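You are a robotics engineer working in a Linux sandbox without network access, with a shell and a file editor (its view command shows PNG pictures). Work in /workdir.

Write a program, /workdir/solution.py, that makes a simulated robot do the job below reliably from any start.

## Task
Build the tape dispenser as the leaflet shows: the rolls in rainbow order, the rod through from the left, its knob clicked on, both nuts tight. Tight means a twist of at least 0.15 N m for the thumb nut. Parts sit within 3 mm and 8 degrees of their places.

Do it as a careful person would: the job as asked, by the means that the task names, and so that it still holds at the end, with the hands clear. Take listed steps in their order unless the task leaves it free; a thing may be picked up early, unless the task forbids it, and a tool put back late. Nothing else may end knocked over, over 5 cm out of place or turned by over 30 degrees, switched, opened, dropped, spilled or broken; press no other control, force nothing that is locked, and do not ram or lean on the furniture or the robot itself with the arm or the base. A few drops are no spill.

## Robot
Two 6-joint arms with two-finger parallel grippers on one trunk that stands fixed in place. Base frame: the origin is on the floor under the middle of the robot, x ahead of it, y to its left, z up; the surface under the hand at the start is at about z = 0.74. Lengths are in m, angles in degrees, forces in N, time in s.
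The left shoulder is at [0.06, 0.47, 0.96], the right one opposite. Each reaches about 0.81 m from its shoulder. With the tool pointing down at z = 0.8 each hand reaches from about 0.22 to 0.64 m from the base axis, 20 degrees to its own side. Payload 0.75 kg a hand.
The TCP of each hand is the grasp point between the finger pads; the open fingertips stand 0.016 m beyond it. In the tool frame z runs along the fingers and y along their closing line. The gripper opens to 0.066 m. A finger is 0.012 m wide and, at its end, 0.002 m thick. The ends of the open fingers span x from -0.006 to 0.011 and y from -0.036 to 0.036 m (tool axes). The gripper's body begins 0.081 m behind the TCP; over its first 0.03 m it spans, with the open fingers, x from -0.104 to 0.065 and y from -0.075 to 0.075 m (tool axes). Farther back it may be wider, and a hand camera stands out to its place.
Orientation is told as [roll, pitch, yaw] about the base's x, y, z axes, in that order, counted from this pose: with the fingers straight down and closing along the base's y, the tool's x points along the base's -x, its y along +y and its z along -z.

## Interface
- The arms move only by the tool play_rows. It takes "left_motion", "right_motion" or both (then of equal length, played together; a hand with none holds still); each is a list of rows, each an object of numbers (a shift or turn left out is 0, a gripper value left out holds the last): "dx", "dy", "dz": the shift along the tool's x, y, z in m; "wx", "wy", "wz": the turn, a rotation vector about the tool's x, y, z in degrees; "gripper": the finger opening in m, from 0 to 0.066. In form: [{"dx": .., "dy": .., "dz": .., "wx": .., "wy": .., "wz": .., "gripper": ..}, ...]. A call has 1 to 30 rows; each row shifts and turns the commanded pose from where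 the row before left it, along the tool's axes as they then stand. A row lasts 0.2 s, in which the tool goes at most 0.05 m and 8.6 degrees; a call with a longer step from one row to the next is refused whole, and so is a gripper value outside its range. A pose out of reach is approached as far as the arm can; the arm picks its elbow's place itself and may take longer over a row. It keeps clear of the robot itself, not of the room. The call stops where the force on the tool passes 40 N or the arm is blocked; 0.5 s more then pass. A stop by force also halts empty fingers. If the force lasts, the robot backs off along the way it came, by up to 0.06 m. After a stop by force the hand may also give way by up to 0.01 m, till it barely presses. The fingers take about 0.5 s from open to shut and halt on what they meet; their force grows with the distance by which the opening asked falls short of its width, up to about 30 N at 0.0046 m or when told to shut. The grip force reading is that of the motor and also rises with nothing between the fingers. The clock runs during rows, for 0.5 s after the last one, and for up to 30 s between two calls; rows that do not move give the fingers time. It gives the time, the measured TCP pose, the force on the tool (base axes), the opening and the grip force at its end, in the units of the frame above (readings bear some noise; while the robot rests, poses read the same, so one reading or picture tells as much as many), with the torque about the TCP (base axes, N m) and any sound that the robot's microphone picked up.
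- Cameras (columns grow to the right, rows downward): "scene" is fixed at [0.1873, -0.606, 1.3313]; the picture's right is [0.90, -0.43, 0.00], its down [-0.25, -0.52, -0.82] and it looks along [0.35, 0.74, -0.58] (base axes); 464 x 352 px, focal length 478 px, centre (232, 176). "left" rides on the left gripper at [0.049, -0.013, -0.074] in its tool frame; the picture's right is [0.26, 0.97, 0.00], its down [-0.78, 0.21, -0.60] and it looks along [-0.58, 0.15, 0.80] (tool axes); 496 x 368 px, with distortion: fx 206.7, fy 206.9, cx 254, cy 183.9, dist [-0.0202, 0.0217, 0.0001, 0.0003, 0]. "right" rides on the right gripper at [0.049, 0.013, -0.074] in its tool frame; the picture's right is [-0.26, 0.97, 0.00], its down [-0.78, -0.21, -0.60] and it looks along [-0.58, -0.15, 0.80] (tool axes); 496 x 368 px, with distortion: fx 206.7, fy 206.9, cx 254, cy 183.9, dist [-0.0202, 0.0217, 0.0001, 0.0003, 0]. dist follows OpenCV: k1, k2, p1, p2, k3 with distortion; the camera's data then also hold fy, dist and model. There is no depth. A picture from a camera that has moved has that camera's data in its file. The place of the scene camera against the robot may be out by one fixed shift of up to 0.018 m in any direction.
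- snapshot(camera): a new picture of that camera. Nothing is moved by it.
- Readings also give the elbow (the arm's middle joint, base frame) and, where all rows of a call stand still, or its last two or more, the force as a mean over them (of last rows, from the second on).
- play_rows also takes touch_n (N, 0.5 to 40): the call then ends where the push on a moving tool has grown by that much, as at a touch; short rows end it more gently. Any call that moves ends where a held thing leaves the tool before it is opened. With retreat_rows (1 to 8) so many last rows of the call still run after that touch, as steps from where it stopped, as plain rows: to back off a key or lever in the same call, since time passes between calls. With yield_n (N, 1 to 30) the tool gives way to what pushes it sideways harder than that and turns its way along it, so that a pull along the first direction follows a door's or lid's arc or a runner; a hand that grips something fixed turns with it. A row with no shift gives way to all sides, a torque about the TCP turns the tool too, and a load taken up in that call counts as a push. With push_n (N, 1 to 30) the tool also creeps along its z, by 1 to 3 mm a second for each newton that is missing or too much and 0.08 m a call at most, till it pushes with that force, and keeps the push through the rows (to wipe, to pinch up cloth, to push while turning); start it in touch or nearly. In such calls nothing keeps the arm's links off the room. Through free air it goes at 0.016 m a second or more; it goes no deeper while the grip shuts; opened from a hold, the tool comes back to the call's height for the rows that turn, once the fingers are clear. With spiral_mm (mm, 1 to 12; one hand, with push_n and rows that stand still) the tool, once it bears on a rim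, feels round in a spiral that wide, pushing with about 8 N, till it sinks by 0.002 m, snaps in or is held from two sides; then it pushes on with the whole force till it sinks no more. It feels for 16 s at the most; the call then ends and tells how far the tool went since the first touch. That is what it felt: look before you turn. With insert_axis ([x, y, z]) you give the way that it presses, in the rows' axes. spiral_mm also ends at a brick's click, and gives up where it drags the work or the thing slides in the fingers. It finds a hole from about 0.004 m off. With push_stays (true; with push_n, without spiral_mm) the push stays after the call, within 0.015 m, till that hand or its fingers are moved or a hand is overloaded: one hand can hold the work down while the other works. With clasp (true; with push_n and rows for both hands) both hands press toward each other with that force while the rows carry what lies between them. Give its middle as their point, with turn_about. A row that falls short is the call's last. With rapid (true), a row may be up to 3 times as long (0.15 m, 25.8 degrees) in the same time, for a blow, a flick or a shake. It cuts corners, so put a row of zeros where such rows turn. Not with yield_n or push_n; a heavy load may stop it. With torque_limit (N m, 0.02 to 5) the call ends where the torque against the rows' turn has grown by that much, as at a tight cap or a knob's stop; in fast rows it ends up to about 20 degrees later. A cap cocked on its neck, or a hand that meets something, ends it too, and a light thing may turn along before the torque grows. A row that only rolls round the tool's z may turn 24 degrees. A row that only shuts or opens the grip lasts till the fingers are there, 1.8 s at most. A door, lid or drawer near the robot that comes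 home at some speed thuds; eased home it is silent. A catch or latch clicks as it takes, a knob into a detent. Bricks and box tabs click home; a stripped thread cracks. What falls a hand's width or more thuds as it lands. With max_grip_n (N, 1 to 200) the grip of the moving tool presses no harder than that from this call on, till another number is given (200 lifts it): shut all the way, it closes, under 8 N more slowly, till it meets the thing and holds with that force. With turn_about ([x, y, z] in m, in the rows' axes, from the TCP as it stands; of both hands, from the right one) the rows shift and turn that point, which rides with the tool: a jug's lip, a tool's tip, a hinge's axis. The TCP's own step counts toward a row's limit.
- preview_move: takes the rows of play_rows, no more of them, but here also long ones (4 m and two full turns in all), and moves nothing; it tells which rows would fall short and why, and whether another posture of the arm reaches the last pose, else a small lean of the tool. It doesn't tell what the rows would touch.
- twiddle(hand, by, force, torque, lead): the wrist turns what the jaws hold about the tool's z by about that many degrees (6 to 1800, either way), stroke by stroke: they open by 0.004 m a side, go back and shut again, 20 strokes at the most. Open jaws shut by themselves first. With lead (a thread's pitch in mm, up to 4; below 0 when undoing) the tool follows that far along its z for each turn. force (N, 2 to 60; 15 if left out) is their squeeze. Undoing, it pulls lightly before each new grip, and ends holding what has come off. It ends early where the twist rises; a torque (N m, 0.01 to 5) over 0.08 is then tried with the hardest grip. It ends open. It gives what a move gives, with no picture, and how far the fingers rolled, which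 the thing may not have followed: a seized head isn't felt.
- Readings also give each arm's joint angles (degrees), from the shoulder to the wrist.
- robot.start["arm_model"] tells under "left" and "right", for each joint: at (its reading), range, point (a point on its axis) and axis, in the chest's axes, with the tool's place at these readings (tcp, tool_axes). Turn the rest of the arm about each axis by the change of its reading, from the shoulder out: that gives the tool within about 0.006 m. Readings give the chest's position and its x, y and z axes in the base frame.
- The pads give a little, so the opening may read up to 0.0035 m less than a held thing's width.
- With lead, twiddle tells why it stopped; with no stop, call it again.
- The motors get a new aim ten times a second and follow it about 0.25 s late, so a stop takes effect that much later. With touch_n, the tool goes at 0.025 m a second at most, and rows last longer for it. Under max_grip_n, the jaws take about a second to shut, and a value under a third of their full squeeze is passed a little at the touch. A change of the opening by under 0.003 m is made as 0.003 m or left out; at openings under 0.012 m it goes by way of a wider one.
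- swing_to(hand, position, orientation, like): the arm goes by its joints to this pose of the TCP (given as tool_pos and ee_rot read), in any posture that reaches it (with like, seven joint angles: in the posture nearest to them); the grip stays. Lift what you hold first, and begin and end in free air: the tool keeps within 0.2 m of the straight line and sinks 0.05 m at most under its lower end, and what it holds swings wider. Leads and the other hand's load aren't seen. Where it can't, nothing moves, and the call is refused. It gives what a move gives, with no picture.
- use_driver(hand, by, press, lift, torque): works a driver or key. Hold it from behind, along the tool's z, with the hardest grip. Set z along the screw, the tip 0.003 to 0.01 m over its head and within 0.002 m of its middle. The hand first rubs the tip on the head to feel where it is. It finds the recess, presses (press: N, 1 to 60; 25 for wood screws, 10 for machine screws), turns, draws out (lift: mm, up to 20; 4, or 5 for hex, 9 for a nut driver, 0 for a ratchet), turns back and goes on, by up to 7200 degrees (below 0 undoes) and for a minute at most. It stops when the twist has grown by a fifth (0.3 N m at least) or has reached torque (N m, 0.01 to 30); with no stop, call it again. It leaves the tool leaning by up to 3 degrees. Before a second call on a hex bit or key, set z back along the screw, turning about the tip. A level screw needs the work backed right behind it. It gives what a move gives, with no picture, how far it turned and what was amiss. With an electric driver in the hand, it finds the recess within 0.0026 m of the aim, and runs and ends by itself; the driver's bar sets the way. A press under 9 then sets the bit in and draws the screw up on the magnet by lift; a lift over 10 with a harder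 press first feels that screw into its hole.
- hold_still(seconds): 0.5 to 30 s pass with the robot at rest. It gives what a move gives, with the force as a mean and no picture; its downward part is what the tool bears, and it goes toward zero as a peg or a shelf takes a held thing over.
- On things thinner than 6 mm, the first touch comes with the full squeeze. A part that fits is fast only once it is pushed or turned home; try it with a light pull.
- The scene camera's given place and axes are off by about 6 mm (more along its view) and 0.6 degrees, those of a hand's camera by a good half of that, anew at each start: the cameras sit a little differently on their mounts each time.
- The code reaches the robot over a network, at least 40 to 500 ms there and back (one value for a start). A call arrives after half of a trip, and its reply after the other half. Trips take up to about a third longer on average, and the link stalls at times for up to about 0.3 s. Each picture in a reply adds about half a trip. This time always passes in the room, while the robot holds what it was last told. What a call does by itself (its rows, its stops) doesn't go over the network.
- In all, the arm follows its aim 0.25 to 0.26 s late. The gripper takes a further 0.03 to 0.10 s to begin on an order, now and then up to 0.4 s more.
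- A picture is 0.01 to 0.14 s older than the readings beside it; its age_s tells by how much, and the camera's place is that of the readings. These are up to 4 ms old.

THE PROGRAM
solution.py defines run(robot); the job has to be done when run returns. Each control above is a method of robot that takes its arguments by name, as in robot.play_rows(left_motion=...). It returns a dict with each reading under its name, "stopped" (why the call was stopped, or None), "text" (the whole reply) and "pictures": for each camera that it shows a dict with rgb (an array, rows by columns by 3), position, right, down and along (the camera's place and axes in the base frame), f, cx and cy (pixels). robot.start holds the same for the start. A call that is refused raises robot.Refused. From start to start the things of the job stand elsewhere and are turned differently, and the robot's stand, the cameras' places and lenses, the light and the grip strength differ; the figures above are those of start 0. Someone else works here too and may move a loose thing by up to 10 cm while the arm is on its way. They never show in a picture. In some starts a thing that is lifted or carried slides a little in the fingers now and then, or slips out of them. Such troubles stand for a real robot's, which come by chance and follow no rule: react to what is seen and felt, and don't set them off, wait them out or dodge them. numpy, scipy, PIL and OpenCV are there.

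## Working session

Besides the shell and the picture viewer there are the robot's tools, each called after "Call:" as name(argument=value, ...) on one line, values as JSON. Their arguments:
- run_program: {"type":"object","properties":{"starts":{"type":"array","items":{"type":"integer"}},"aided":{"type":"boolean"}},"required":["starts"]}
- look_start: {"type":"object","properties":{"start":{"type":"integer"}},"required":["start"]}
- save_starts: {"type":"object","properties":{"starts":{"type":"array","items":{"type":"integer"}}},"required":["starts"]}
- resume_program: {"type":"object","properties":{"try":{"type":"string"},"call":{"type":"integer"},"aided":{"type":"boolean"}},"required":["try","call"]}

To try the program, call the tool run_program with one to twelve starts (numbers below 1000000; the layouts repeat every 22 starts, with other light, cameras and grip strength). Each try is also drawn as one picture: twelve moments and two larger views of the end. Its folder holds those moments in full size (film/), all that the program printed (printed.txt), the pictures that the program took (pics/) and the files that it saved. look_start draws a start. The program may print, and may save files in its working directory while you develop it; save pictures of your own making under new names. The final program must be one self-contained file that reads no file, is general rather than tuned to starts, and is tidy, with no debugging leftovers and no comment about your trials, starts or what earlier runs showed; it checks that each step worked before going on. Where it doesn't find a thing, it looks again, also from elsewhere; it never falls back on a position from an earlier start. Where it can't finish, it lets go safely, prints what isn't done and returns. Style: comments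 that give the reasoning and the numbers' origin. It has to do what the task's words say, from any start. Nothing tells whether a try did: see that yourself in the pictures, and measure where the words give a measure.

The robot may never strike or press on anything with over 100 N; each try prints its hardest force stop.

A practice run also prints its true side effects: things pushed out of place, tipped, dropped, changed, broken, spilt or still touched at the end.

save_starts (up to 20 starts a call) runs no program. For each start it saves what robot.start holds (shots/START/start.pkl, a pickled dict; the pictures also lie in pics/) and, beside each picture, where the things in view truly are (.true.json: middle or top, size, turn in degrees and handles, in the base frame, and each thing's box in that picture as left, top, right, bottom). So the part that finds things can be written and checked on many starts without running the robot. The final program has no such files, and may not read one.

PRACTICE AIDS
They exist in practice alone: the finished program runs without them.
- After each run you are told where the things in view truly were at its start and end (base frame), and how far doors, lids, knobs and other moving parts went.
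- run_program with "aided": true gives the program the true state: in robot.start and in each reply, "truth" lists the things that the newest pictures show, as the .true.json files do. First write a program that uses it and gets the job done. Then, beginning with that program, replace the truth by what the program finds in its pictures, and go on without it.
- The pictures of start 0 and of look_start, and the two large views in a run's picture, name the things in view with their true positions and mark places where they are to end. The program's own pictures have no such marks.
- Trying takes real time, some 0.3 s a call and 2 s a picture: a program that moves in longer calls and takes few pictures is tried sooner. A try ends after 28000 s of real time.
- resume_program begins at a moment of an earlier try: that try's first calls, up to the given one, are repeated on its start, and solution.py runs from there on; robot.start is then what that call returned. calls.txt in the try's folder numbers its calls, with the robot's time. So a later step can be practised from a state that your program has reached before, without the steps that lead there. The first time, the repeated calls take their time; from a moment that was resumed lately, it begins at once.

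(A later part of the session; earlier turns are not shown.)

Call:
run_program(starts=[0,7,11,2,5,9,1,18], aided=true)

```text
start 0: the program ran to its end; ended at 177 s after 70 calls; force stops 4, the hardest at 40 N; side effects: roll bar is still touched; picture: runs/017_start0/film.png
truly, at the start (base frame, m): dispenser base middle [0.424, -0.151, 0.767], turned 57.0 degrees; end plate middle [0.423, 0.222, 0.776], turned -99.0 degrees; end plate middle [0.394, 0.038, 0.776], turned -99.0 degrees; divider middle [0.418, 0.191, 0.772], turned -99.0 degrees; divider middle [0.413, 0.16, 0.772], turned -99.0 degrees; divider middle [0.408, 0.13, 0.772], turned -99.0 degrees; divider middle [0.403, 0.099, 0.772], turned -99.0 degrees; divider middle [0.398, 0.068, 0.772], turned -99.0 degrees; spotted tape roll middle [0.507, 0.134, 0.769], turned -86.0 degrees; spotted tape roll middle [0.5, 0.236, 0.769], turned -86.0 degrees; spotted tape roll middle [0.511, 0.066, 0.769], turned -86.0 degrees; spotted tape roll middle [0.502, 0.202, 0.769], turned -86.0 degrees; spotted tape roll middle [0.509, 0.1, 0.769], turned -86.0 degrees; spotted tape roll middle [0.504, 0.168, 0.769], turned -86.0 degrees; dispenser rod middle [0.62, 0.141, 0.762], turned -179.0 degrees; tear bar middle [0.532, 0.299, 0.746], turned -169.0 degrees
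truly, at the end (base frame, m): dispenser base middle [0.281, 0.107, 0.767], turned -93.0 degrees; end plate middle [0.423, 0.222, 0.776], turned -99.0 degrees; end plate middle [0.394, 0.038, 0.776], turned -99.0 degrees; divider middle [0.418, 0.191, 0.772], turned -99.0 degrees; divider middle [0.413, 0.16, 0.772], turned -99.0 degrees; divider middle [0.408, 0.13, 0.772], turned -99.0 degrees; divider middle [0.403, 0.099, 0.772], turned -99.0 degrees; divider middle [0.398, 0.068, 0.772], turned -99.0 degrees; spotted tape roll middle [0.507, 0.134, 0.769], turned -86.0 degrees; spotted tape roll middle [0.5, 0.236, 0.769], turned -86.0 degrees; spotted tape roll middle [0.511, 0.066, 0.769], turned -86.0 degrees; spotted tape roll middle [0.502, 0.202, 0.769], turned -86.0 degrees; spotted tape roll middle [0.509, 0.1, 0.769], turned -86.0 degrees; spotted tape roll middle [0.504, 0.168, 0.769], turned -86.0 degrees; dispenser rod middle [0.62, 0.141, 0.762], turned -179.0 degrees; tear bar middle [0.532, 0.297, 0.83], turned -169.0 degrees

start 7: the program ran to its end; ended at 1479 s after 693 calls; force stops 0; side effects: none; picture: runs/017_start7/film.png
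truly, at the start (base frame, m): dispenser base middle [0.394, -0.132, 0.767], turned 130.0 degrees; end plate middle [0.298, 0.243, 0.776], turned -71.0 degrees; end plate middle [0.358, 0.067, 0.776], turned -71.0 degrees; divider middle [0.308, 0.214, 0.772], turned -71.0 degrees; divider middle [0.318, 0.185, 0.772], turned -71.0 degrees; divider middle [0.328, 0.155, 0.772], turned -71.0 degrees; divider middle [0.338, 0.126, 0.772], turned -71.0 degrees; divider middle [0.348, 0.097, 0.772], turned -71.0 degrees; spotted tape roll middle [0.485, 0.131, 0.769], turned -81.0 degrees; spotted tape roll middle [0.463, 0.292, 0.747], turned -63.0 degrees; spotted tape roll middle [0.496, 0.064, 0.769], turned -81.0 degrees; spotted tape roll middle [0.559, 0.302, 0.747], turned 0.0 degrees; spotted tape roll middle [0.491, 0.097, 0.769], turned -81.0 degrees; spotted tape roll middle [0.48, 0.164, 0.769], turned -81.0 degrees; dispenser rod middle [0.64, 0.115, 0.762], turned 177.0 degrees; tear bar middle [0.589, 0.149, 0.762], turned -83.0 degrees
truly, at the end (base frame, m): dispenser base middle [0.256, -0.105, 0.767], turned -105.0 degrees; end plate middle [0.358, 0.067, 0.776], turned -71.0 degrees; divider middle [0.308, 0.214, 0.772], turned -71.0 degrees; divider middle [0.318, 0.185, 0.772], turned -71.0 degrees; divider middle [0.328, 0.155, 0.772], turned -71.0 degrees; divider middle [0.338, 0.126, 0.772], turned -71.0 degrees; divider middle [0.348, 0.097, 0.772], turned -71.0 degrees; spotted tape roll middle [0.485, 0.131, 0.769], turned -81.0 degrees; spotted tape roll middle [0.496, 0.064, 0.769], turned -81.0 degrees; spotted tape roll middle [0.491, 0.097, 0.769], turned -81.0 degrees; spotted tape roll middle [0.48, 0.164, 0.769], turned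 -81.0 degrees; dispenser rod middle [0.64, 0.115, 0.762], turned 177.0 degrees; tear bar middle [0.215, -0.093, 0.774], turned -105.0 degrees; rod knob middle [0.502, 0.03, 0.761], turned -81.0 degrees; thumb nut middle [0.197, -0.162, 0.793], turned 41.0 degrees; thumb nut middle [0.234, -0.026, 0.787], turned 130.0 degrees

start 11: the program ran to its end; ended at 861 s after 340 calls; force stops 0; side effects: none; picture: runs/017_start11/film.png
truly, at the start (base frame, m): dispenser base middle [0.422, -0.265, 0.767], turned -70.0 degrees; end plate middle [0.428, 0.121, 0.776], turned -94.0 degrees; end plate middle [0.416, -0.064, 0.776], turned -94.0 degrees; divider middle [0.426, 0.09, 0.772], turned -94.0 degrees; divider middle [0.424, 0.059, 0.772], turned -94.0 degrees; divider middle [0.422, 0.028, 0.772], turned -94.0 degrees; divider middle [0.42, -0.002, 0.772], turned -94.0 degrees; divider middle [0.418, -0.033, 0.772], turned -94.0 degrees; spotted tape roll middle [0.519, -0.015, 0.769], turned -93.0 degrees; spotted tape roll middle [0.636, 0.136, 0.747], turned -170.0 degrees; spotted tape roll middle [0.515, -0.083, 0.769], turned -93.0 degrees; spotted tape roll middle [0.523, 0.053, 0.769], turned -93.0 degrees; spotted tape roll middle [0.517, -0.049, 0.769], turned -93.0 degrees; spotted tape roll middle [0.521, 0.019, 0.769], turned -93.0 degrees; dispenser rod middle [0.638, -0.103, 0.762], turned -177.0 degrees; tear bar middle [0.592, -0.105, 0.762], turned -87.0 degrees
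truly, at the end (base frame, m): dispenser base middle [0.285, 0.049, 0.767], turned -81.0 degrees; end plate middle [0.428, 0.121, 0.776], turned -94.0 degrees; end plate middle [0.416, -0.064, 0.776], turned -94.0 degrees; divider middle [0.426, 0.09, 0.772], turned -94.0 degrees; divider middle [0.424, 0.059, 0.772], turned -94.0 degrees; divider middle [0.422, 0.028, 0.772], turned -94.0 degrees; divider middle [0.42, -0.002, 0.772], turned -94.0 degrees; divider middle [0.418, -0.033, 0.772], turned -94.0 degrees; spotted tape roll middle [0.519, -0.015, 0.769], turned -93.0 degrees; spotted tape roll middle [0.636, 0.136, 0.747], turned -170.0 degrees; spotted tape roll middle [0.515, -0.083, 0.769], turned -93.0 degrees; spotted tape roll middle [0.523, 0.053, 0.769], turned -93.0 degrees; spotted tape roll middle [0.517, -0.049, 0.769], turned -93.0 degrees; spotted tape roll middle [0.521, 0.019, 0.769], turned -93.0 degrees; dispenser rod middle [0.638, -0.103, 0.762], turned -177.0 degrees; tear bar middle [0.244, 0.042, 0.774], turned -81.0 degrees

start 2: the program ran to its end; ended at 416 s after 223 calls; force stops 0; side effects: none; picture: runs/017_start2/film.png
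truly, at the start (base frame, m): dispenser base middle [0.399, -0.216, 0.767], turned -41.0 degrees; end plate middle [0.398, 0.154, 0.776], turned -92.0 degrees; end plate middle [0.392, -0.032, 0.776], turned -92.0 degrees; divider middle [0.397, 0.123, 0.772], turned -92.0 degrees; divider middle [0.396, 0.092, 0.772], turned -92.0 degrees; divider middle [0.395, 0.061, 0.772], turned -92.0 degrees; divider middle [0.394, 0.03, 0.772], turned -92.0 degrees; divider middle [0.393, -0.001, 0.772], turned -92.0 degrees; spotted tape roll middle [0.524, 0.059, 0.769], turned -90.0 degrees; spotted tape roll middle [0.557, 0.221, 0.76], turned 136.0 degrees; spotted tape roll middle [0.524, -0.009, 0.769], turned -90.0 degrees; spotted tape roll middle [0.524, 0.127, 0.769], turned -90.0 degrees; spotted tape roll middle [0.524, 0.025, 0.769], turned -90.0 degrees; spotted tape roll middle [0.524, 0.093, 0.769], turned -90.0 degrees; dispenser rod middle [0.641, 0.051, 0.762], turned -173.0 degrees; tear bar middle [0.595, 0.046, 0.762], turned -83.0 degrees
truly, at the end (base frame, m): dispenser base middle [0.282, 0.155, 0.767], turned -89.0 degrees; end plate middle [0.306, 0.074, 0.776], turned -89.0 degrees; end plate middle [0.305, 0.235, 0.776], turned 91.0 degrees; divider middle [0.397, 0.124, 0.772], turned -92.0 degrees; divider middle [0.396, 0.093, 0.772], turned -92.0 degrees; divider middle [0.395, 0.062, 0.772], turned -92.0 degrees; divider middle [0.394, 0.031, 0.772], turned -92.0 degrees; divider middle [0.392, 0.0, 0.772], turned -92.0 degrees; spotted tape roll middle [0.524, 0.059, 0.769], turned -90.0 degrees; spotted tape roll middle [0.557, 0.221, 0.76], turned 136.0 degrees; spotted tape roll middle [0.524, -0.009, 0.769], turned -90.0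 degrees; spotted tape roll middle [0.524, 0.127, 0.769], turned -90.0 degrees; spotted tape roll middle [0.524, 0.025, 0.769], turned -90.0 degrees; spotted tape roll middle [0.524, 0.093, 0.769], turned -90.0 degrees; dispenser rod middle [0.306, 0.159, 0.772], turned -179.0 degrees; tear bar middle [0.594, 0.046, 0.762], turned -83.0 degrees

start 5: the program ran to its end; ended at 236 s after 88 calls; force stops 1, the hardest at 40 N; side effects: roll cheek1 is still touched; picture: runs/017_start5/film.png
truly, at the start (base frame, m): dispenser base middle [0.418, -0.219, 0.767], turned 20.0 degrees; end plate middle [0.434, 0.243, 0.776], turned -92.0 degrees; end plate middle [0.426, 0.057, 0.776], turned -92.0 degrees; divider middle [0.433, 0.212, 0.772], turned -92.0 degrees; divider middle [0.431, 0.181, 0.772], turned -92.0 degrees; divider middle [0.43, 0.15, 0.772], turned -92.0 degrees; divider middle [0.429, 0.119, 0.772], turned -92.0 degrees; divider middle [0.427, 0.088, 0.772], turned -92.0 degrees; spotted tape roll middle [0.51, 0.14, 0.769], turned -90.0 degrees; spotted tape roll middle [0.511, 0.316, 0.747], turned -95.0 degrees; spotted tape roll middle [0.546, 0.016, 0.761], turned -5.0 degrees; spotted tape roll middle [0.548, 0.265, 0.761], turned 74.0 degrees; spotted tape roll middle [0.51, 0.106, 0.769], turned -90.0 degrees; spotted tape roll middle [0.51, 0.174, 0.769], turned -90.0 degrees; dispenser rod middle [0.647, 0.173, 0.762], turned -177.0 degrees; tear bar middle [0.347, 0.07, 0.746], turned 83.0 degrees
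truly, at the end (base frame, m): dispenser base middle [0.369, -0.113, 0.767], turned -138.0 degrees; end plate middle [0.434, 0.243, 0.776], turned -92.0 degrees; end plate middle [0.328, -0.189, 0.805], turned -138.0 degrees; divider middle [0.433, 0.212, 0.772], turned -92.0 degrees; divider middle [0.431, 0.181, 0.772], turned -92.0 degrees; divider middle [0.43, 0.15, 0.772], turned -92.0 degrees; divider middle [0.429, 0.119, 0.772], turned -92.0 degrees; divider middle [0.427, 0.088, 0.772], turned -92.0 degrees; spotted tape roll middle [0.51, 0.14, 0.769], turned -90.0 degrees; spotted tape roll middle [0.511, 0.316, 0.747], turned -95.0 degrees; spotted tape roll middle [0.546, 0.016, 0.761], turned -5.0 degrees; spotted tape roll middle [0.548, 0.265, 0.761], turned 74.0 degrees; spotted tape roll middle [0.51, 0.106, 0.769], turned -90.0 degrees; spotted tape roll middle [0.51, 0.174, 0.769], turned -90.0 degrees; dispenser rod middle [0.647, 0.173, 0.762], turned -177.0 degrees; tear bar middle [0.347, 0.07, 0.746], turned 83.0 degrees

start 9: the program ran to its end; ended at 244 s after 109 calls; force stops 0; side effects: none; picture: runs/017_start9/film.png
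truly, at the start (base frame, m): dispenser base middle [0.46, -0.131, 0.767], turned -107.0 degrees; end plate middle [0.397, 0.215, 0.776], turned -129.0 degrees; end plate middle [0.279, 0.071, 0.776], turned -129.0 degrees; divider middle [0.377, 0.191, 0.772], turned -129.0 degrees; divider middle [0.357, 0.167, 0.772], turned -129.0 degrees; divider middle [0.338, 0.143, 0.772], turned -129.0 degrees; divider middle [0.318, 0.119, 0.772], turned -129.0 degrees; divider middle [0.298, 0.095, 0.772], turned -129.0 degrees; spotted tape roll middle [0.51, 0.14, 0.769], turned -90.0 degrees; spotted tape roll middle [0.413, 0.306, 0.747], turned -70.0 degrees; spotted tape roll middle [0.51, 0.072, 0.769], turned -90.0 degrees; spotted tape roll middle [0.51, 0.208, 0.769], turned -90.0 degrees; spotted tape roll middle [0.51, 0.106, 0.769], turned -90.0 degrees; spotted tape roll middle [0.51, 0.174, 0.769], turned -90.0 degrees; dispenser rod middle [0.628, 0.14, 0.762], turned 175.0 degrees; tear bar middle [0.582, 0.145, 0.762], turned -95.0 degrees
truly, at the end (base frame, m): dispenser base middle [0.361, -0.034, 0.767], turned -119.0 degrees; end plate middle [0.421, 0.025, 0.776], turned -119.0 degrees; end plate middle [0.343, -0.116, 0.776], turned -119.0 degrees; divider middle [0.377, 0.191, 0.772], turned -129.0 degrees; divider middle [0.357, 0.167, 0.772], turned -129.0 degrees; divider middle [0.338, 0.143, 0.772], turned -129.0 degrees; divider middle [0.318, 0.119, 0.772], turned -129.0 degrees; divider middle [0.299, 0.095, 0.772], turned -129.0 degrees; spotted tape roll middle [0.51, 0.14, 0.769], turned -90.0 degrees; spotted tape roll middle [0.413, 0.306, 0.747], turned -70.0 degrees; spotted tape roll middle [0.51, 0.072, 0.769], turned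 -90.0 degrees; spotted tape roll middle [0.51, 0.208, 0.769], turned -90.0 degrees; spotted tape roll middle [0.51, 0.106, 0.769], turned -90.0 degrees; spotted tape roll middle [0.51, 0.174, 0.769], turned -90.0 degrees; dispenser rod middle [0.628, 0.14, 0.762], turned 175.0 degrees; tear bar middle [0.582, 0.145, 0.762], turned -95.0 degrees

start 1: the program ran to its end; ended at 478 s after 240 calls; force stops 0; side effects: none; picture: runs/017_start1/film.png
truly, at the start (base frame, m): dispenser base middle [0.417, -0.133, 0.767], turned 63.0 degrees; end plate middle [0.412, 0.229, 0.776], turned -107.0 degrees; end plate middle [0.358, 0.051, 0.776], turned -107.0 degrees; divider middle [0.403, 0.199, 0.772], turned -107.0 degrees; divider middle [0.394, 0.17, 0.772], turned -107.0 degrees; divider middle [0.385, 0.14, 0.772], turned -107.0 degrees; divider middle [0.376, 0.11, 0.772], turned -107.0 degrees; divider middle [0.367, 0.081, 0.772], turned -107.0 degrees; spotted tape roll middle [0.494, 0.126, 0.769], turned -91.0 degrees; spotted tape roll middle [0.602, 0.274, 0.747], turned -83.0 degrees; spotted tape roll middle [0.493, 0.058, 0.769], turned -91.0 degrees; spotted tape roll middle [0.407, 0.304, 0.747], turned 92.0 degrees; spotted tape roll middle [0.494, 0.092, 0.769], turned -91.0 degrees; spotted tape roll middle [0.495, 0.16, 0.769], turned -91.0 degrees; dispenser rod middle [0.627, 0.113, 0.762], turned 175.0 degrees; tear bar middle [0.581, 0.118, 0.762], turned -95.0 degrees
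truly, at the end (base frame, m): dispenser base middle [0.299, -0.064, 0.767], turned -106.0 degrees; end plate middle [0.412, 0.229, 0.776], turned -107.0 degrees; end plate middle [0.358, 0.051, 0.776], turned -107.0 degrees; divider middle [0.403, 0.199, 0.772], turned -107.0 degrees; divider middle [0.394, 0.17, 0.772], turned -107.0 degrees; divider middle [0.385, 0.14, 0.772], turned -107.0 degrees; divider middle [0.376, 0.11, 0.772], turned -107.0 degrees; divider middle [0.367, 0.081, 0.772], turned -107.0 degrees; spotted tape roll middle [0.34, -0.007, 0.771], turned -106.0 degrees; spotted tape roll middle [0.333, -0.032, 0.771], turned -106.0 degrees; spotted tape roll middle [0.326, -0.057, 0.771], turned -107.0 degrees; spotted tape roll middle [0.318, -0.084, 0.771], turned -106.0 degrees; spotted tape roll middle [0.312, -0.107, 0.771], turned -106.0 degrees; spotted tape roll middle [0.304, -0.134, 0.771], turned -106.0 degrees; dispenser rod middle [0.627, 0.113, 0.762], turned 175.0 degrees; tear bar middle [0.581, 0.118, 0.762], turned -95.0 degrees

start 18: the program ran to its end; ended at 534 s after 271 calls; force stops 0; side effects: none; picture: runs/017_start18/film.png
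truly, at the start (base frame, m): dispenser base middle [0.416, -0.136, 0.767], turned -154.0 degrees; end plate middle [0.346, 0.253, 0.776], turned -76.0 degrees; end plate middle [0.393, 0.073, 0.776], turned -76.0 degrees; divider middle [0.354, 0.223, 0.772], turned -76.0 degrees; divider middle [0.362, 0.193, 0.772], turned -76.0 degrees; divider middle [0.37, 0.163, 0.772], turned -76.0 degrees; divider middle [0.377, 0.133, 0.772], turned -76.0 degrees; divider middle [0.385, 0.103, 0.772], turned -76.0 degrees; spotted tape roll middle [0.506, 0.119, 0.769], turned -90.0 degrees; spotted tape roll middle [0.626, 0.29, 0.747], turned 54.0 degrees; spotted tape roll middle [0.506, 0.051, 0.769], turned -90.0 degrees; spotted tape roll middle [0.519, 0.289, 0.747], turned 171.0 degrees; spotted tape roll middle [0.506, 0.085, 0.769], turned -90.0 degrees; spotted tape roll middle [0.506, 0.153, 0.769], turned -90.0 degrees; dispenser rod middle [0.635, 0.128, 0.762], turned -170.0 degrees; tear bar middle [0.588, 0.122, 0.762], turned -80.0 degrees
truly, at the end (base frame, m): dispenser base middle [0.289, -0.008, 0.767], turned -84.0 degrees; end plate middle [0.346, 0.253, 0.776], turned -76.0 degrees; end plate middle [0.393, 0.073, 0.776], turned -76.0 degrees; divider middle [0.354, 0.223, 0.772], turned -76.0 degrees; divider middle [0.362, 0.193, 0.772], turned -76.0 degrees; divider middle [0.37, 0.163, 0.772], turned -76.0 degrees; divider middle [0.377, 0.133, 0.772], turned -76.0 degrees; divider middle [0.385, 0.103, 0.772], turned -76.0 degrees; spotted tape roll middle [0.306, 0.059, 0.771], turned -84.0 degrees; spotted tape roll middle [0.309, 0.033, 0.771], turned -84.0 degrees; spotted tape roll middle [0.312, 0.006, 0.771], turned -84.0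 degrees; spotted tape roll middle [0.314, -0.019, 0.771], turned -84.0 degrees; spotted tape roll middle [0.317, -0.045, 0.771], turned -84.0 degrees; spotted tape roll middle [0.32, -0.07, 0.771], turned -84.0 degrees; dispenser rod middle [0.635, 0.128, 0.762], turned -170.0 degrees; tear bar middle [0.588, 0.122, 0.762], turned -80.0 degrees
```

```bash
cd /workdir && W=150 ./o 0 | sed -n '/STATE base/,$p' | grep -v '^ *[~^]' | head -30;  W=170 ./o 2 | sed -n '/STATE base/,$p' | grep -v '^ *[~^]' 
```

```text
#59 == STATE base t=155 cpu=20 mem=228
#59 fetch bar left 1.0 lean 2 to base [0.0 -42.0 34.0]
#61 see l bar 1.00/92 d0.6,0.2
#65 grip bar [0.0 0.3 -0.9 0.1 -0.3 0.1] width 17.2 of 18
 #67 play_rows {'stopped': 'stopped in row 3 (right hand): the force on the tool passed its limit at 40 N (the readings are from after the stop); the 
 #68 play_rows {'stopped': 'stopped in row 3 (right hand): the force on the tool passed its limit at 40 N (the readings are from after the stop); the 
 #69 play_rows {'stopped': 'stopped in row 3 (right hand): the force on the tool passed its limit at 40 N (the readings are from after the stop); the 
 #70 play_rows {'stopped': 'stopped in row 3 (right hand): the force on the tool passed its limit at 40 N (the readings are from after the stop); the 
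Traceback (most recent call last):
 File "/workdir/src/55_handle.py", line 32, in travel
 self.park(rival, ask=False)
 File "/workdir/src/55_handle.py", line 42, in park
 self.travel(arm, arm.pose_at(PARK), ask)
 File "/workdir/src/55_handle.py", line 38, in travel
 raise Trouble(f"the {arm.name} arm is stopped again and again")
lib.Trouble: the right arm is stopped again and again
#70 == STATE error t=176 cpu=20 mem=228
#72 == STATE base t=173 cpu=21 mem=229
#72 fetch end plate left 1.0 lean 30 to base [-80.5 24.0 33.0]
#75 see l plate r 0.86/86 d0.4,0.0 | end pla 0.96/24 d0.3,0.5
#82 grip end plate [-0.8 -1.0 -0.8 0.7 -1.0 -0.0] width 7.7 of 9
#90 see lr base 0.95/610 d0.7,0.1 | end pla 0.92/90 d1.5,0.4
#94 see lr base 0.94/521 d0.1,0.0 | end pla 0.88/91 d0.6,0.5
#98 feed 0 aim [0.0 0.0 0.0] start [-1.8 -3.2 -1.6]
#99 gone [-3.1 -6.3 -8.0] [0.5 -1.1 6.1]
#100 plate [-2.2 -1.3 3.0 -0.4 0.2 0.1]
#102 see lr base 0.95/524 d1.5,0.3 | end pla 0.89/71 d0.6,0.1
#102 plate [-0.8 -0.2 2.8 -0.4 0.4 -0.2]
#107 see lr base 0.93/543 d0.0,0.0 | end pla 0.88/89 d0.8,0.8
#107 rests end plate [-0.6 0.1 -0.5 -0.6 0.4 0.0]
#107 == STATE t=242 cpu=22 mem=229
#107 fetch end plate left 0.1 lean 0 to base [80.5 24.0 33.0]
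#109 see l plate r 0.75/85 d0.8,0.0 | end pla 0.96/24 d0.2,0.2
#115 grip end plate [-0.5 -0.1 0.2 -0.0 0.1 -0.1] width 7.7 of 9
#122 see lr base 0.92/723 d0.2,0.0 | end pla 0.94/72 d0.7,0.4
#127 see lr base 0.97/440 d0.0,0.0 | end pla 0.86/78 d0.1,0.4
#131 feed 0 aim [0.0 0.0 0.0] start [-0.1 0.1 0.8]
#132 gone [0.0 -2.4 -7.1] [2.0 -3.3 6.3]
#133 plate [-0.8 -0.9 4.1 -0.2 0.3 -0.0]
#135 see lr base 0.97/416 d1.2,0.3 | end pla 0.94/65 d0.7,1.2
#135 plate [0.6 -0.8 4.0 0.9 -0.1 -0.2]
#140 see lr base 0.94/486 d0.1,0.1 | end pla 0.90/80 d0.5,0.5
#140 rests end plate [0.1 -0.2 -0.5 0.5 0.0 -0.0]
#140 == STATE t=300 cpu=23 mem=229
#140 fetch rod left 2.6 lean 28 to base [-4.0 24.0 33.0]
#142 see l rest 0.88/101 d0.3,0.1 | rod 0.87/103 d0.3,0.6
#148 grip rod [-1.1 1.9 -0.0 -0.0 -0.2 -0.0] width 20.5 of 22
#154 see lr base 0.95/329 d0.1,0.1 | rod 0.92/167 d2.0,1.0
#157 see lr base 0.96/329 d0.1,0.0 | rod 0.95/156 d0.7,0.1
#159 feed 0 aim [0.0 0.0 0.0] start [-1.1 -0.5 -0.6]
#162 see lr base 0.96/329 d0.2,0.1 | rod 0.93/147 d0.5,0.3
#162 gone [12.0 -0.6 -1.0] [7.7 2.0 -5.0]
#165 see lr base 0.94/330 d0.1,0.0 | rod 0.90/156 d0.8,0.5
#169 feed 0 aim [0.0 0.0 0.0] start [-0.6 -0.1 -0.4]
#172 see lr base 0.92/325 d0.3,0.0 | rod 0.92/159 d0.7,0.1
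#172 gone [11.8 0.8 0.2] [-5.9 1.8 0.2]
#175 see lr base 0.91/320 d0.0,0.0 | rod 0.90/157 d0.1,0.0
#179 feed 0 aim [0.0 0.0 0.0] start [-0.8 -0.3 0.7]
#182 see lr base 0.91/317 d0.3,0.0 | rod 0.92/153 d0.3,0.0
#182 gone [11.2 1.7 -0.6] [-9.1 2.0 3.7]
#185 see lr base 0.87/320 d0.1,0.0 | rod 0.93/151 d0.2,0.2
#189 feed 0 aim [0.0 0.0 0.0] start [-1.0 0.7 0.7]
#192 see lr base 0.89/304 d0.3,0.0 | rod 0.92/145 d0.3,0.1
#192 gone [12.1 -0.3 -0.5] [-10.2 4.0 6.4]
#195 see lr base 0.90/294 d0.0,0.0 | rod 0.93/140 d0.6,0.2
#199 feed 0 aim [0.0 0.0 0.0] start [-0.0 0.8 0.8]
#202 see lr base 0.88/290 d0.1,0.0 | rod 0.91/134 d0.3,0.0
#202 gone [12.4 0.1 -1.0] [-6.3 4.6 4.8]
#205 see lr base 0.85/285 d0.1,0.0 | rod 0.92/132 d1.1,0.5
#206 feed 0 aim [0.0 0.0 0.0] start [-0.7 0.2 -0.4]
#209 see lr base 0.83/271 d0.0,0.0 | rod 0.92/127 d0.9,0.4
#209 gone [12.5 0.4 -2.4] [-8.9 5.2 5.5]
#212 see lr base 0.84/277 d0.1,0.1 | rod 0.90/122 d0.3,0.2
#214 feed 0 aim [0.0 0.0 0.0] start [-0.5 0.0 -0.3]
#217 see lr base 0.79/304 d0.1,0.1 | rod 0.96/98 d0.4,0.3
#217 gone [12.6 -0.0 -2.0] [-8.6 5.8 5.0]
#223 see lr base 0.88/502 d0.4,0.1 | rod 0.93/149 d1.3,0.3
#223 rests rod [0.3 -0.0 -1.2 -0.0 -0.2 -0.2]
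#223 == STATE t=415 cpu=26 mem=229
#223 fetch knob right 6.2 lean 30 to base [95.0 24.0 33.0]
Traceback (most recent call last):
 File "/workdir/src/55_handle.py", line 32, in travel
 self.park(rival, ask=False)
 File "/workdir/src/55_handle.py", line 42, in park
 self.travel(arm, arm.pose_at(PARK), ask)
 File "/workdir/src/55_handle.py", line 35, in travel
 raise Trouble(f"the {arm.name} hand finds no clear way")
lib.Trouble: the left hand finds no clear way
#223 == STATE error t=415 cpu=26 mem=229
```

```bash
cd /workdir && W=400 ./o 0 | grep -m1 '#67'; for s in 5 9; do W=170 ./o $s | sed -n '/STATE base/,$p' | grep -v '^ *[~^]' | grep -v ' see ' | tail -22; done; W=150 ./o 11 | sed -n '/STATE base/,$p' | grep -v '^ *[~^]' | head -75
```

```text
 #67 play_rows {'stopped': 'stopped in row 3 (right hand): the force on the tool passed its limit at 40 N (the readings are from after the stop); the commanded pose is now the measured one', 'stops so far': '1, the hardest at 40 N', 'stopped in row 3 (right hand)': 'the force on the tool passed its limit at 40 N (the readings are from after the stop); the commanded pose is now the measured one'}
#64 == STATE base t=179 cpu=22 mem=228
#64 fetch end plate left 2.9 lean 40 to base [80.5 24.0 33.0]
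#69 grip end plate [-0.8 0.6 -0.4 -0.2 -0.1 -0.1] width 7.8 of 9
#81 feed 0 aim [0.0 0.0 0.0] start [0.2 -1.5 -1.5]
#82 gone [-0.3 -0.5 -6.7] [2.9 -8.7 5.5]
 #83 play_rows {'stopped': 'stopped in row 10 (left hand): the force on the tool passed its limit at 40 N (the readings are from after the stop); the commanded pose is no
#83 plate [1.2 6.9 22.7 -3.6 -0.5 -0.2]
#85 plate [1.1 5.1 22.8 -3.4 -0.5 -0.8]
 #86 play_rows {'stops so far': '1, the hardest at 40 N'}
Traceback (most recent call last):
 File "/workdir/src/60_job.py", line 246, in step
 self.fetch(kind, seats, things)
 File "/workdir/src/60_job.py", line 237, in fetch
 self.put(thing, place)
 File "/workdir/src/60_job.py", line 164, in put
 raise Trouble(f"the {thing.name} does not go home")
lib.Trouble: the end plate does not go home
#88 == STATE error t=234 cpu=23 mem=228
#76 plate [1.4 0.4 3.3 -0.2 -0.1 0.2]
#78 plate [0.2 0.2 3.2 0.0 0.1 0.3]
#83 rests end plate [0.1 -0.0 -0.0 0.2 0.3 -0.2]
#83 == STATE t=190 cpu=21 mem=231
#83 fetch end plate left 0.2 lean 10 to base [-80.5 24.0 33.0]
#88 grip end plate [-0.3 0.6 -0.5 -0.1 -0.1 -0.0] width 8.0 of 9
#100 feed 0 aim [0.0 0.0 0.0] start [0.3 1.0 1.6]
#101 gone [-0.7 0.3 -8.4] [-4.3 5.2 6.5]
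#102 plate [-0.1 1.5 4.8 0.2 -0.2 0.1]
#104 plate [-0.4 -0.1 4.2 0.1 -0.3 0.5]
#109 rests end plate [-0.1 -0.5 -0.3 -0.1 -0.3 0.6]
#109 == STATE t=243 cpu=22 mem=231
#109 fetch rod left 1001.7 lean 28 to base [-4.0 24.0 33.0]
Traceback (most recent call last):
 File "solution.py", line 11, in run
 if not job.step(): break
 File "/workdir/src/60_job.py", line 246, in step
 self.fetch(kind, seats, things)
 File "/workdir/src/60_job.py", line 234, in fetch
 raise Trouble(f"no hand can bring the {thing.name} to its place")
lib.Trouble: no hand can bring the rod to its place
#109 == STATE error t=243 cpu=22 mem=231
#57 == STATE base t=152 cpu=19 mem=230
#57 fetch bar right 6.5 lean 40 to base [0.0 -42.0 34.0]
#59 see r rest 0.80/50 d1.2,0.0 | bar 1.00/59 d0.4,0.1
#62 grip bar [-1.0 -0.8 -0.4 0.1 -0.1 -0.3] width 17.2 of 18
#67 see lr base 0.98/595 d0.7,0.1 | bar 0.97/137 d1.0,0.7
#70 see lr base 0.99/593 d0.1,0.0 | bar 0.96/133 d0.3,0.6
#74 feed 0 aim [0.0 0.0 0.0] start [0.2 0.4 -1.4]
#77 see lr base 0.99/587 d0.1,0.0 | bar 0.92/141 d0.8,2.9
#77 gone [-1.0 1.6 -2.0] [-0.1 -0.1 6.3]
#82 feed 1 aim [-0.0 0.0 0.0] start [0.2 -0.6 0.1]
#85 see lr base 1.00/574 d0.7,0.2 | bar 0.93/144 d0.5,1.4
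#85 gone [-0.5 0.2 -7.8] [2.6 2.4 4.1]
#88 see lr base 0.99/559 d0.6,0.2 | bar 0.94/139 d0.2,0.3
#92 feed 0 aim [0.0 0.0 0.0] start [-0.1 -0.0 -1.1]
#95 see lr base 0.98/552 d1.1,0.1 | bar 0.95/135 d0.3,0.4
#95 gone [0.2 -1.5 -9.8] [-2.6 -2.9 3.6]
#101 see lr base 0.98/610 d0.5,0.1 | bar 0.99/156 d1.1,0.3
#101 rests bar [0.2 0.9 0.6 0.2 -0.1 0.2]
#101 == STATE t=230 cpu=21 mem=230
#101 fetch nut right 1.4 lean 31 to base [-70.0 -42.0 47.5]
#104 see r nut 0.95/39 d0.3,0.9
#111 grip nut [-0.5 -1.1 -0.4 0.4 -0.0 0.1] width 23.8 of 24
#118 see lr base 0.91/451 d0.3,0.0 | nut 0.96/68 d0.8,1.3
#121 see lr base 0.88/434 d0.2,0.0 | nut 0.99/68 d0.1,0.4
#123 feed 0 aim [0.0 0.0 0.0] start [0.1 0.2 -0.6]
#124 gone [0.8 -0.5 -10.0] [-1.6 -5.7 6.7]
#129 see lr base 0.91/471 d0.6,0.2 | nut 0.93/84 d0.2,0.9
#129 rests nut [-0.1 0.1 0.2 0.6 -0.6 0.0]
#129 == STATE t=294 cpu=22 mem=230
#129 fetch nut right 0.0 lean 2 to base [70.0 -42.0 47.5]
#131 see r nut 0.97/31 d0.2,1.1
#136 grip nut [-0.9 -0.5 -1.0 0.3 -0.2 -0.0] width 23.4 of 24
#142 see lr base 0.98/549 d0.4,0.0 | nut 0.84/57 d0.6,0.6
#145 see lr base 0.99/531 d0.1,0.0 | nut 0.96/56 d0.1,1.2
#149 feed 0 aim [0.0 0.0 0.0] start [0.5 0.0 1.9]
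#150 gone [1.6 -1.3 -10.2] [-1.4 0.0 8.0]
#155 see lr base 0.98/627 d2.0,0.2 | nut 0.88/83 d0.3,0.5
#155 rests nut [-0.2 -0.0 0.2 -0.1 0.5 -0.0]
#155 == STATE t=347 cpu=22 mem=230
#159 see l base 1.00/135 d0.2,0.2 | nut 0.82/38 d0.4,0.4
#164 stroke [0.2 -0.1 6.2] hand [0.4 -0.4 -0.1 -0.4 -0.2 0.2] 22.4
#167 twist 290 q6 -130 [-0.19, -0.04, 0.08] [1.6 -0.8 10.3]
#171 twist -290 q6 160 [-0.14, -0.18, -0.09] [0.1 0.1 -1.2]
#172 see l base 1.00/127 d0.7,0.1 | nut 0.95/39 d0.6,0.7
#174 stroke [0.3 0.1 5.7] hand [0.0 -0.5 0.6 -0.1 -0.3 0.2] 23.8
#177 twist 290 q6 -130 [-0.35, -0.14, 0.09] [-1.2 1.9 7.3]
#181 twist -290 q6 160 [-0.05, 0.07, 0.05] [-0.5 1.3 -2.6]
#182 see l base 0.99/125 d1.0,0.1 | nut 0.87/39 d0.8,0.3
#185 stroke [0.3 0.1 4.9] hand [-0.3 0.4 0.6 -0.3 -0.4 -0.0] 22.4
#188 twist 290 q6 -130 [-0.35, -0.16, 0.1] [0.5 0.9 7.7]
#192 twist -290 q6 160 [-0.27, -0.2, -0.05] [-2.5 3.7 -0.8]
#193 see l base 1.00/127 d2.0,0.4 | nut 0.79/39 d0.8,0.4 | nut 9.00/0 d2.2,8.3
#194 stroke [-0.8 0.2 3.0] hand [-0.1 -0.2 -0.5 -0.5 -0.6 -0.6] 23.8
#197 twist 290 q6 -130 [0.3, 0.04, 0.02] [4.1 -6.4 11.3]
#201 twist -290 q6 160 [0.09, -0.01, -0.02] [0.6 -2.4 0.0]
#202 see l base 0.99/129 d1.4,0.0 | nut 0.84/38 d0.7,1.4
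#203 stroke [-0.6 0.2 2.3] hand [0.4 -0.8 0.2 -0.6 -0.4 -0.3] 22.8
#206 twist 290 q6 -130 [0.12, 0.07, 0.13] [4.7 -5.8 10.4]
#210 twist -291 q6 160 [0.1, 0.02, -0.06] [2.5 -2.2 0.6]
#211 see l base 0.98/128 d1.2,0.0 | nut 0.92/38 d0.6,2.8
#216 stroke [-0.6 0.2 1.7] hand [0.3 -0.4 1.5 -0.3 -0.6 0.3] 23.6
#219 twist 290 q6 -131 [0.06, 0.04, -0.01] [4.7 -9.5 12.0]
#223 twist -291 q6 159 [-0.29, -0.22, -0.05] [-1.9 3.0 -1.3]
#224 see l base 0.99/129 d1.3,0.0 | nut 0.95/38 d0.6,2.3
#227 stroke [-0.3 0.1 1.2] hand [1.1 0.1 0.9 -0.3 -0.4 0.5] 22.2
#230 twist 290 q6 -131 [0.33, 0.01, 0.01] [1.9 -2.2 9.1]
#234 twist -291 q6 160 [0.18, 0.17, 0.07] [0.5 0.5 -0.8]
#235 see l base 0.99/128 d2.4,0.1 | nut 0.89/38 d0.4,1.0
#238 stroke [0.1 0.2 1.0] hand [0.7 -0.1 0.1 -0.2 -0.6 0.7] 23.8
 #240 play_rows {'stopped': 'stopped in row 22 (left hand): the torque grew by the amount asked; the commanded pose is now the measured one', 'stopped
#240 twist 290 q6 -8 [-0.16, -0.16, -0.19] [0.1 1.0 -0.2]
 #242 play_rows {'stopped': 'stopped in row 12 (left hand): the torque grew by the amount asked; the commanded pose is now the measured one', 'stopped
#242 twist 30 q6 -21 [-0.04, -0.19, -0.06] [1.5 -2.9 -0.2]
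#247 see l base 0.99/305 d0.4,0.2 | nut 0.95/38 d0.5,1.4
#247 nut [-0.3 0.2 0.5]
```

```bash
cd /workdir && ls runs/017_start0/film; ./m 2 1 - $(ls runs/017_start0/film/* | tail -2) $(ls runs/017_start2/film/* | tail -2)
```

```text
00_0s.png
01_18s.png
02_31s.png
03_36s.png
04_49s.png
05_62s.png
06_76s.png
07_93s.png
08_131s.png
09_144s.png
10_163s.png
11_177s.png
```

View /workdir/tmp/a.png

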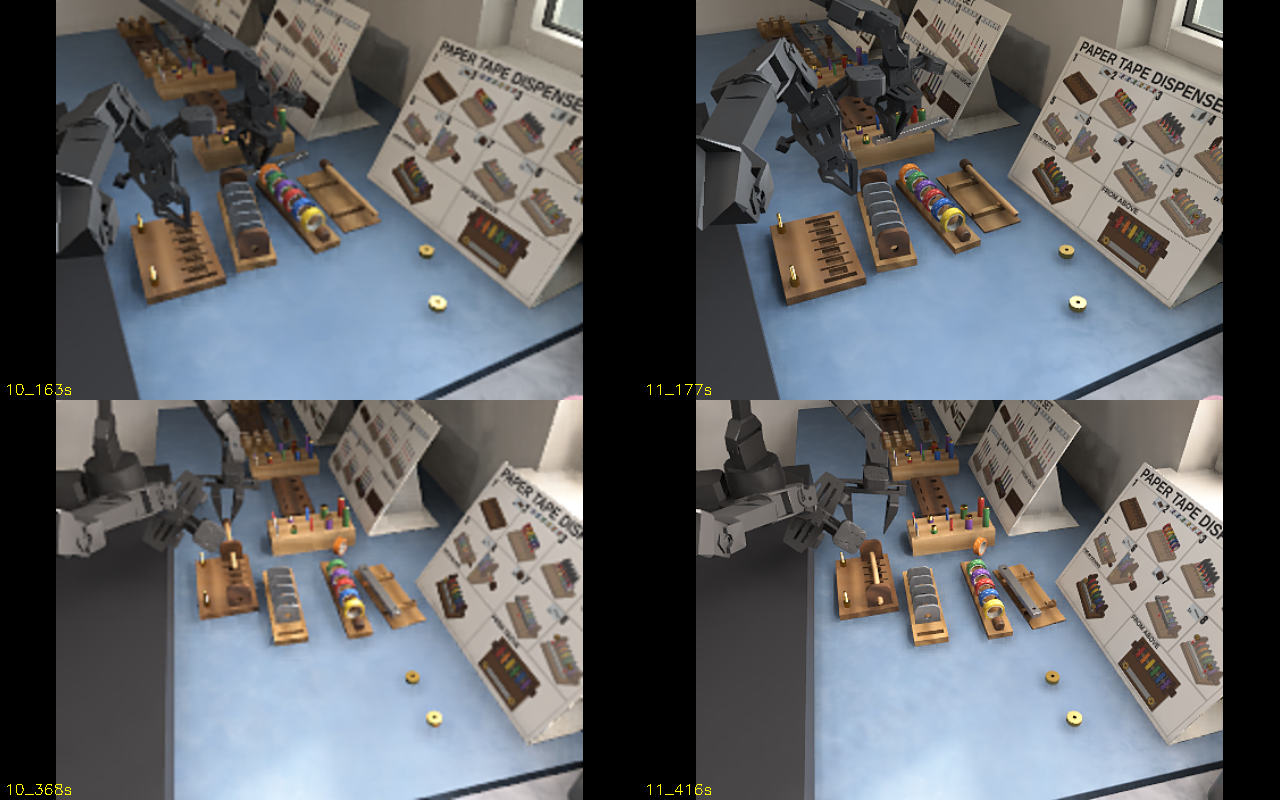

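```bash
cd /workdir && W=130 ./o 11 | grep -v ' see ' | tail -9;  W=120 ./o 7 | sed -n '/STATE base/,$p' | grep -v '^ *[~^]' | grep -v ' see \|twist -' | head -60
```

```text
#325 twist 290 q6 131 [-0.36, 0.13, 0.1] [3.2 8.9 10.8]
#329 twist -291 q6 -159 [0.3, -0.07, -0.04] [0.2 1.1 -2.4]
#331 stroke [-0.2 0.2 1.5] hand [0.8 -0.2 -0.3 -0.4 -0.6 0.5] 23.8
 #333 play_rows {'stopped': 'stopped in row 22 (right hand): the torque grew by the amount asked; the commanded pose is now the me
#333 twist 290 q6 9 [-0.32, 0.07, -0.23] [2.0 5.1 0.5]
 #335 play_rows {'stopped': 'stopped in row 21 (right hand): the torque grew by the amount asked; the commanded pose is now the me
#335 twist 30 q6 34 [-0.29, 0.14, -0.18] [2.0 5.2 2.5]
#340 nut [-0.4 -0.2 1.4]
#340 == STATE t=860 cpu=25 mem=230
#59 == STATE base t=142 cpu=22 mem=254
#59 fetch bar left 1.9 lean 20 to base [0.0 -42.0 34.0]
#64 grip bar [0.0 -0.1 -0.5 -0.2 -0.0 0.2] width 17.2 of 18
#78 feed 0 aim [0.0 0.0 0.0] start [0.3 -0.9 0.4]
#81 gone [-0.3 -0.8 -9.9] [2.9 -1.0 4.4]
#88 feed 0 aim [0.0 0.0 0.0] start [0.0 -0.9 -0.1]
#91 gone [0.3 -1.4 -8.8] [1.6 -2.2 5.0]
#97 rests bar [-0.8 0.2 0.2 0.7 0.1 0.0]
#97 == STATE t=204 cpu=24 mem=254
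#97 fetch nut right 2.0 lean 31 to base [70.0 -42.0 47.5]
#103 grip nut [-3.6 0.3 -2.3 0.0 -0.5 -0.0] width 23.9 of 24
#114 feed 0 aim [0.0 0.0 0.0] start [-0.1 0.1 -0.1]
#115 gone [0.2 0.2 -9.1] [2.2 0.0 7.1]
#120 rests nut [0.5 -0.2 0.3 0.8 -0.6 -0.0]
#120 == STATE t=250 cpu=24 mem=254
#120 fetch nut right 0.2 lean 18 to base [-70.0 -42.0 47.5]
#126 grip nut [-0.7 -0.2 -0.5 0.0 -0.1 0.1] width 22.3 of 24
#138 feed 0 aim [0.0 0.0 0.0] start [0.1 0.2 0.8]
#139 gone [1.2 0.1 -10.4] [1.2 3.2 4.9]
#144 rests nut [0.0 0.1 -0.0 0.4 -1.1 -0.0]
#144 == STATE t=295 cpu=26 mem=254
#151 stroke [0.1 -0.3 6.6] hand [0.5 -0.3 -0.4 -0.1 0.0 -0.2] 22.3
#154 twist 290 q6 129 [0.28, -0.09, 0.08] [-2.5 -2.3 8.3]
#162 stroke [-0.2 0.0 6.2] hand [-1.1 0.4 0.7 -0.3 -0.4 0.1] 23.7
#165 twist 290 q6 130 [-0.04, -0.04, 0.07] [2.5 5.7 10.1]
#175 stroke [-0.3 0.3 5.7] hand [1.0 -0.0 -0.6 -0.2 -0.7 0.3] 22.3
#178 twist 290 q6 130 [-0.21, 0.18, 0.06] [4.7 12.2 11.6]
#188 stroke [-0.4 0.4 4.9] hand [0.1 0.0 1.4 -0.4 -0.8 0.2] 23.7
#191 twist 290 q6 130 [-0.29, 0.06, 0.08] [6.7 13.7 9.2]
#201 stroke [-0.4 0.5 4.0] hand [-1.4 0.8 2.0 -0.3 -1.1 0.1] 23.1
#204 twist 290 q6 129 [0.32, -0.33, 0.1] [0.5 -1.0 9.5]
#209 LOW base 0.21/164 [-1.7 -0.3 -0.0 -0.0 -0.0 -0.1]
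#211 stroke [-0.4 0.4 3.4] hand [-0.5 0.8 1.5 -0.0 -0.1 0.1] 23.7
#214 twist 290 q6 130 [0.27, -0.25, 0.15] [-0.1 -0.4 10.9]
#222 stroke [-0.4 0.5 2.6] hand [-0.5 0.6 0.7 -0.1 -0.3 0.2] 22.3
#225 twist 290 q6 130 [0.35, -0.3, 0.1] [-0.2 -0.7 9.2]
#235 stroke [-0.5 0.6 1.9] hand [0.7 0.6 1.1 0.1 0.1 0.0] 23.7
 #237 play_rows {'stopped': 'stopped in row 21 (right hand): the torque grew by the amount asked; the commanded pose is 
#237 twist 290 q6 -3 [0.22, -0.17, -0.1] [-0.7 -0.5 -0.2]
 #239 play_rows {'stopped': 'stopped in row 12 (right hand): the torque grew by the amount asked; the commanded pose is 
#239 twist 30 q6 10 [0.24, -0.19, -0.05] [-0.9 0.1 -0.2]
#244 nut [-0.1 0.2 0.9]
#244 == STATE t=526 cpu=27 mem=254
#262 stroke [-0.0 -0.4 6.4] hand [2.1 -0.1 -4.7 0.6 0.9 -0.4] 0.0
#265 twist 290 q6 128 [-0.13, 0.12, -0.04] [2.4 2.6 -0.1]
#270 LOW base 0.37/49 [0.3 0.2 0.0 -0.0 -0.0 -0.4]
 #272 play_rows {'right hand out of reach, approached as far as the arm can': "row 1 (row 1: the arm would meet the robo
#275 stroke [-0.2 -0.1 6.1] hand [4.8 1.1 -7.9 0.5 1.4 -0.1] 0.0
#278 twist 290 q6 128 [0.18, 0.01, -0.02] [4.0 6.4 -6.4]
#288 stroke [-0.2 -0.5 6.2] hand [9.2 1.5 -14.3 1.6 3.8 -0.2] 0.0
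#291 twist 290 q6 127 [-0.05, -0.07, 0.1] [2.2 7.2 -5.2]
#301 stroke [-0.3 -0.6 6.4] hand [8.0 1.3 -15.5 1.4 3.3 -0.3] 0.0
#304 twist 290 q6 128 [-0.17, 0.17, -0.05] [3.0 6.5 -5.1]
#314 stroke [-1.0 -0.5 6.3] hand [8.3 -0.7 -15.8 1.5 3.3 -0.2] 0.0
#317 twist 290 q6 127 [-0.08, 0.08, -0.07] [1.0 3.4 -5.1]
#327 stroke [-1.1 -0.5 6.4] hand [8.0 -0.6 -15.8 1.7 3.1 -0.0] 0.0
#330 twist 290 q6 128 [-0.18, 0.15, -0.04] [3.3 4.3 -4.6]
#340 stroke [-1.1 -0.4 6.4] hand [8.5 0.1 -16.1 1.5 3.3 0.1] 0.0
#343 twist 290 q6 128 [0.18, -0.11, 0.04] [3.3 6.3 -7.6]
#353 stroke [-1.0 -0.4 6.6] hand [8.0 1.5 -15.6 1.7 3.4 0.2] 0.0
```

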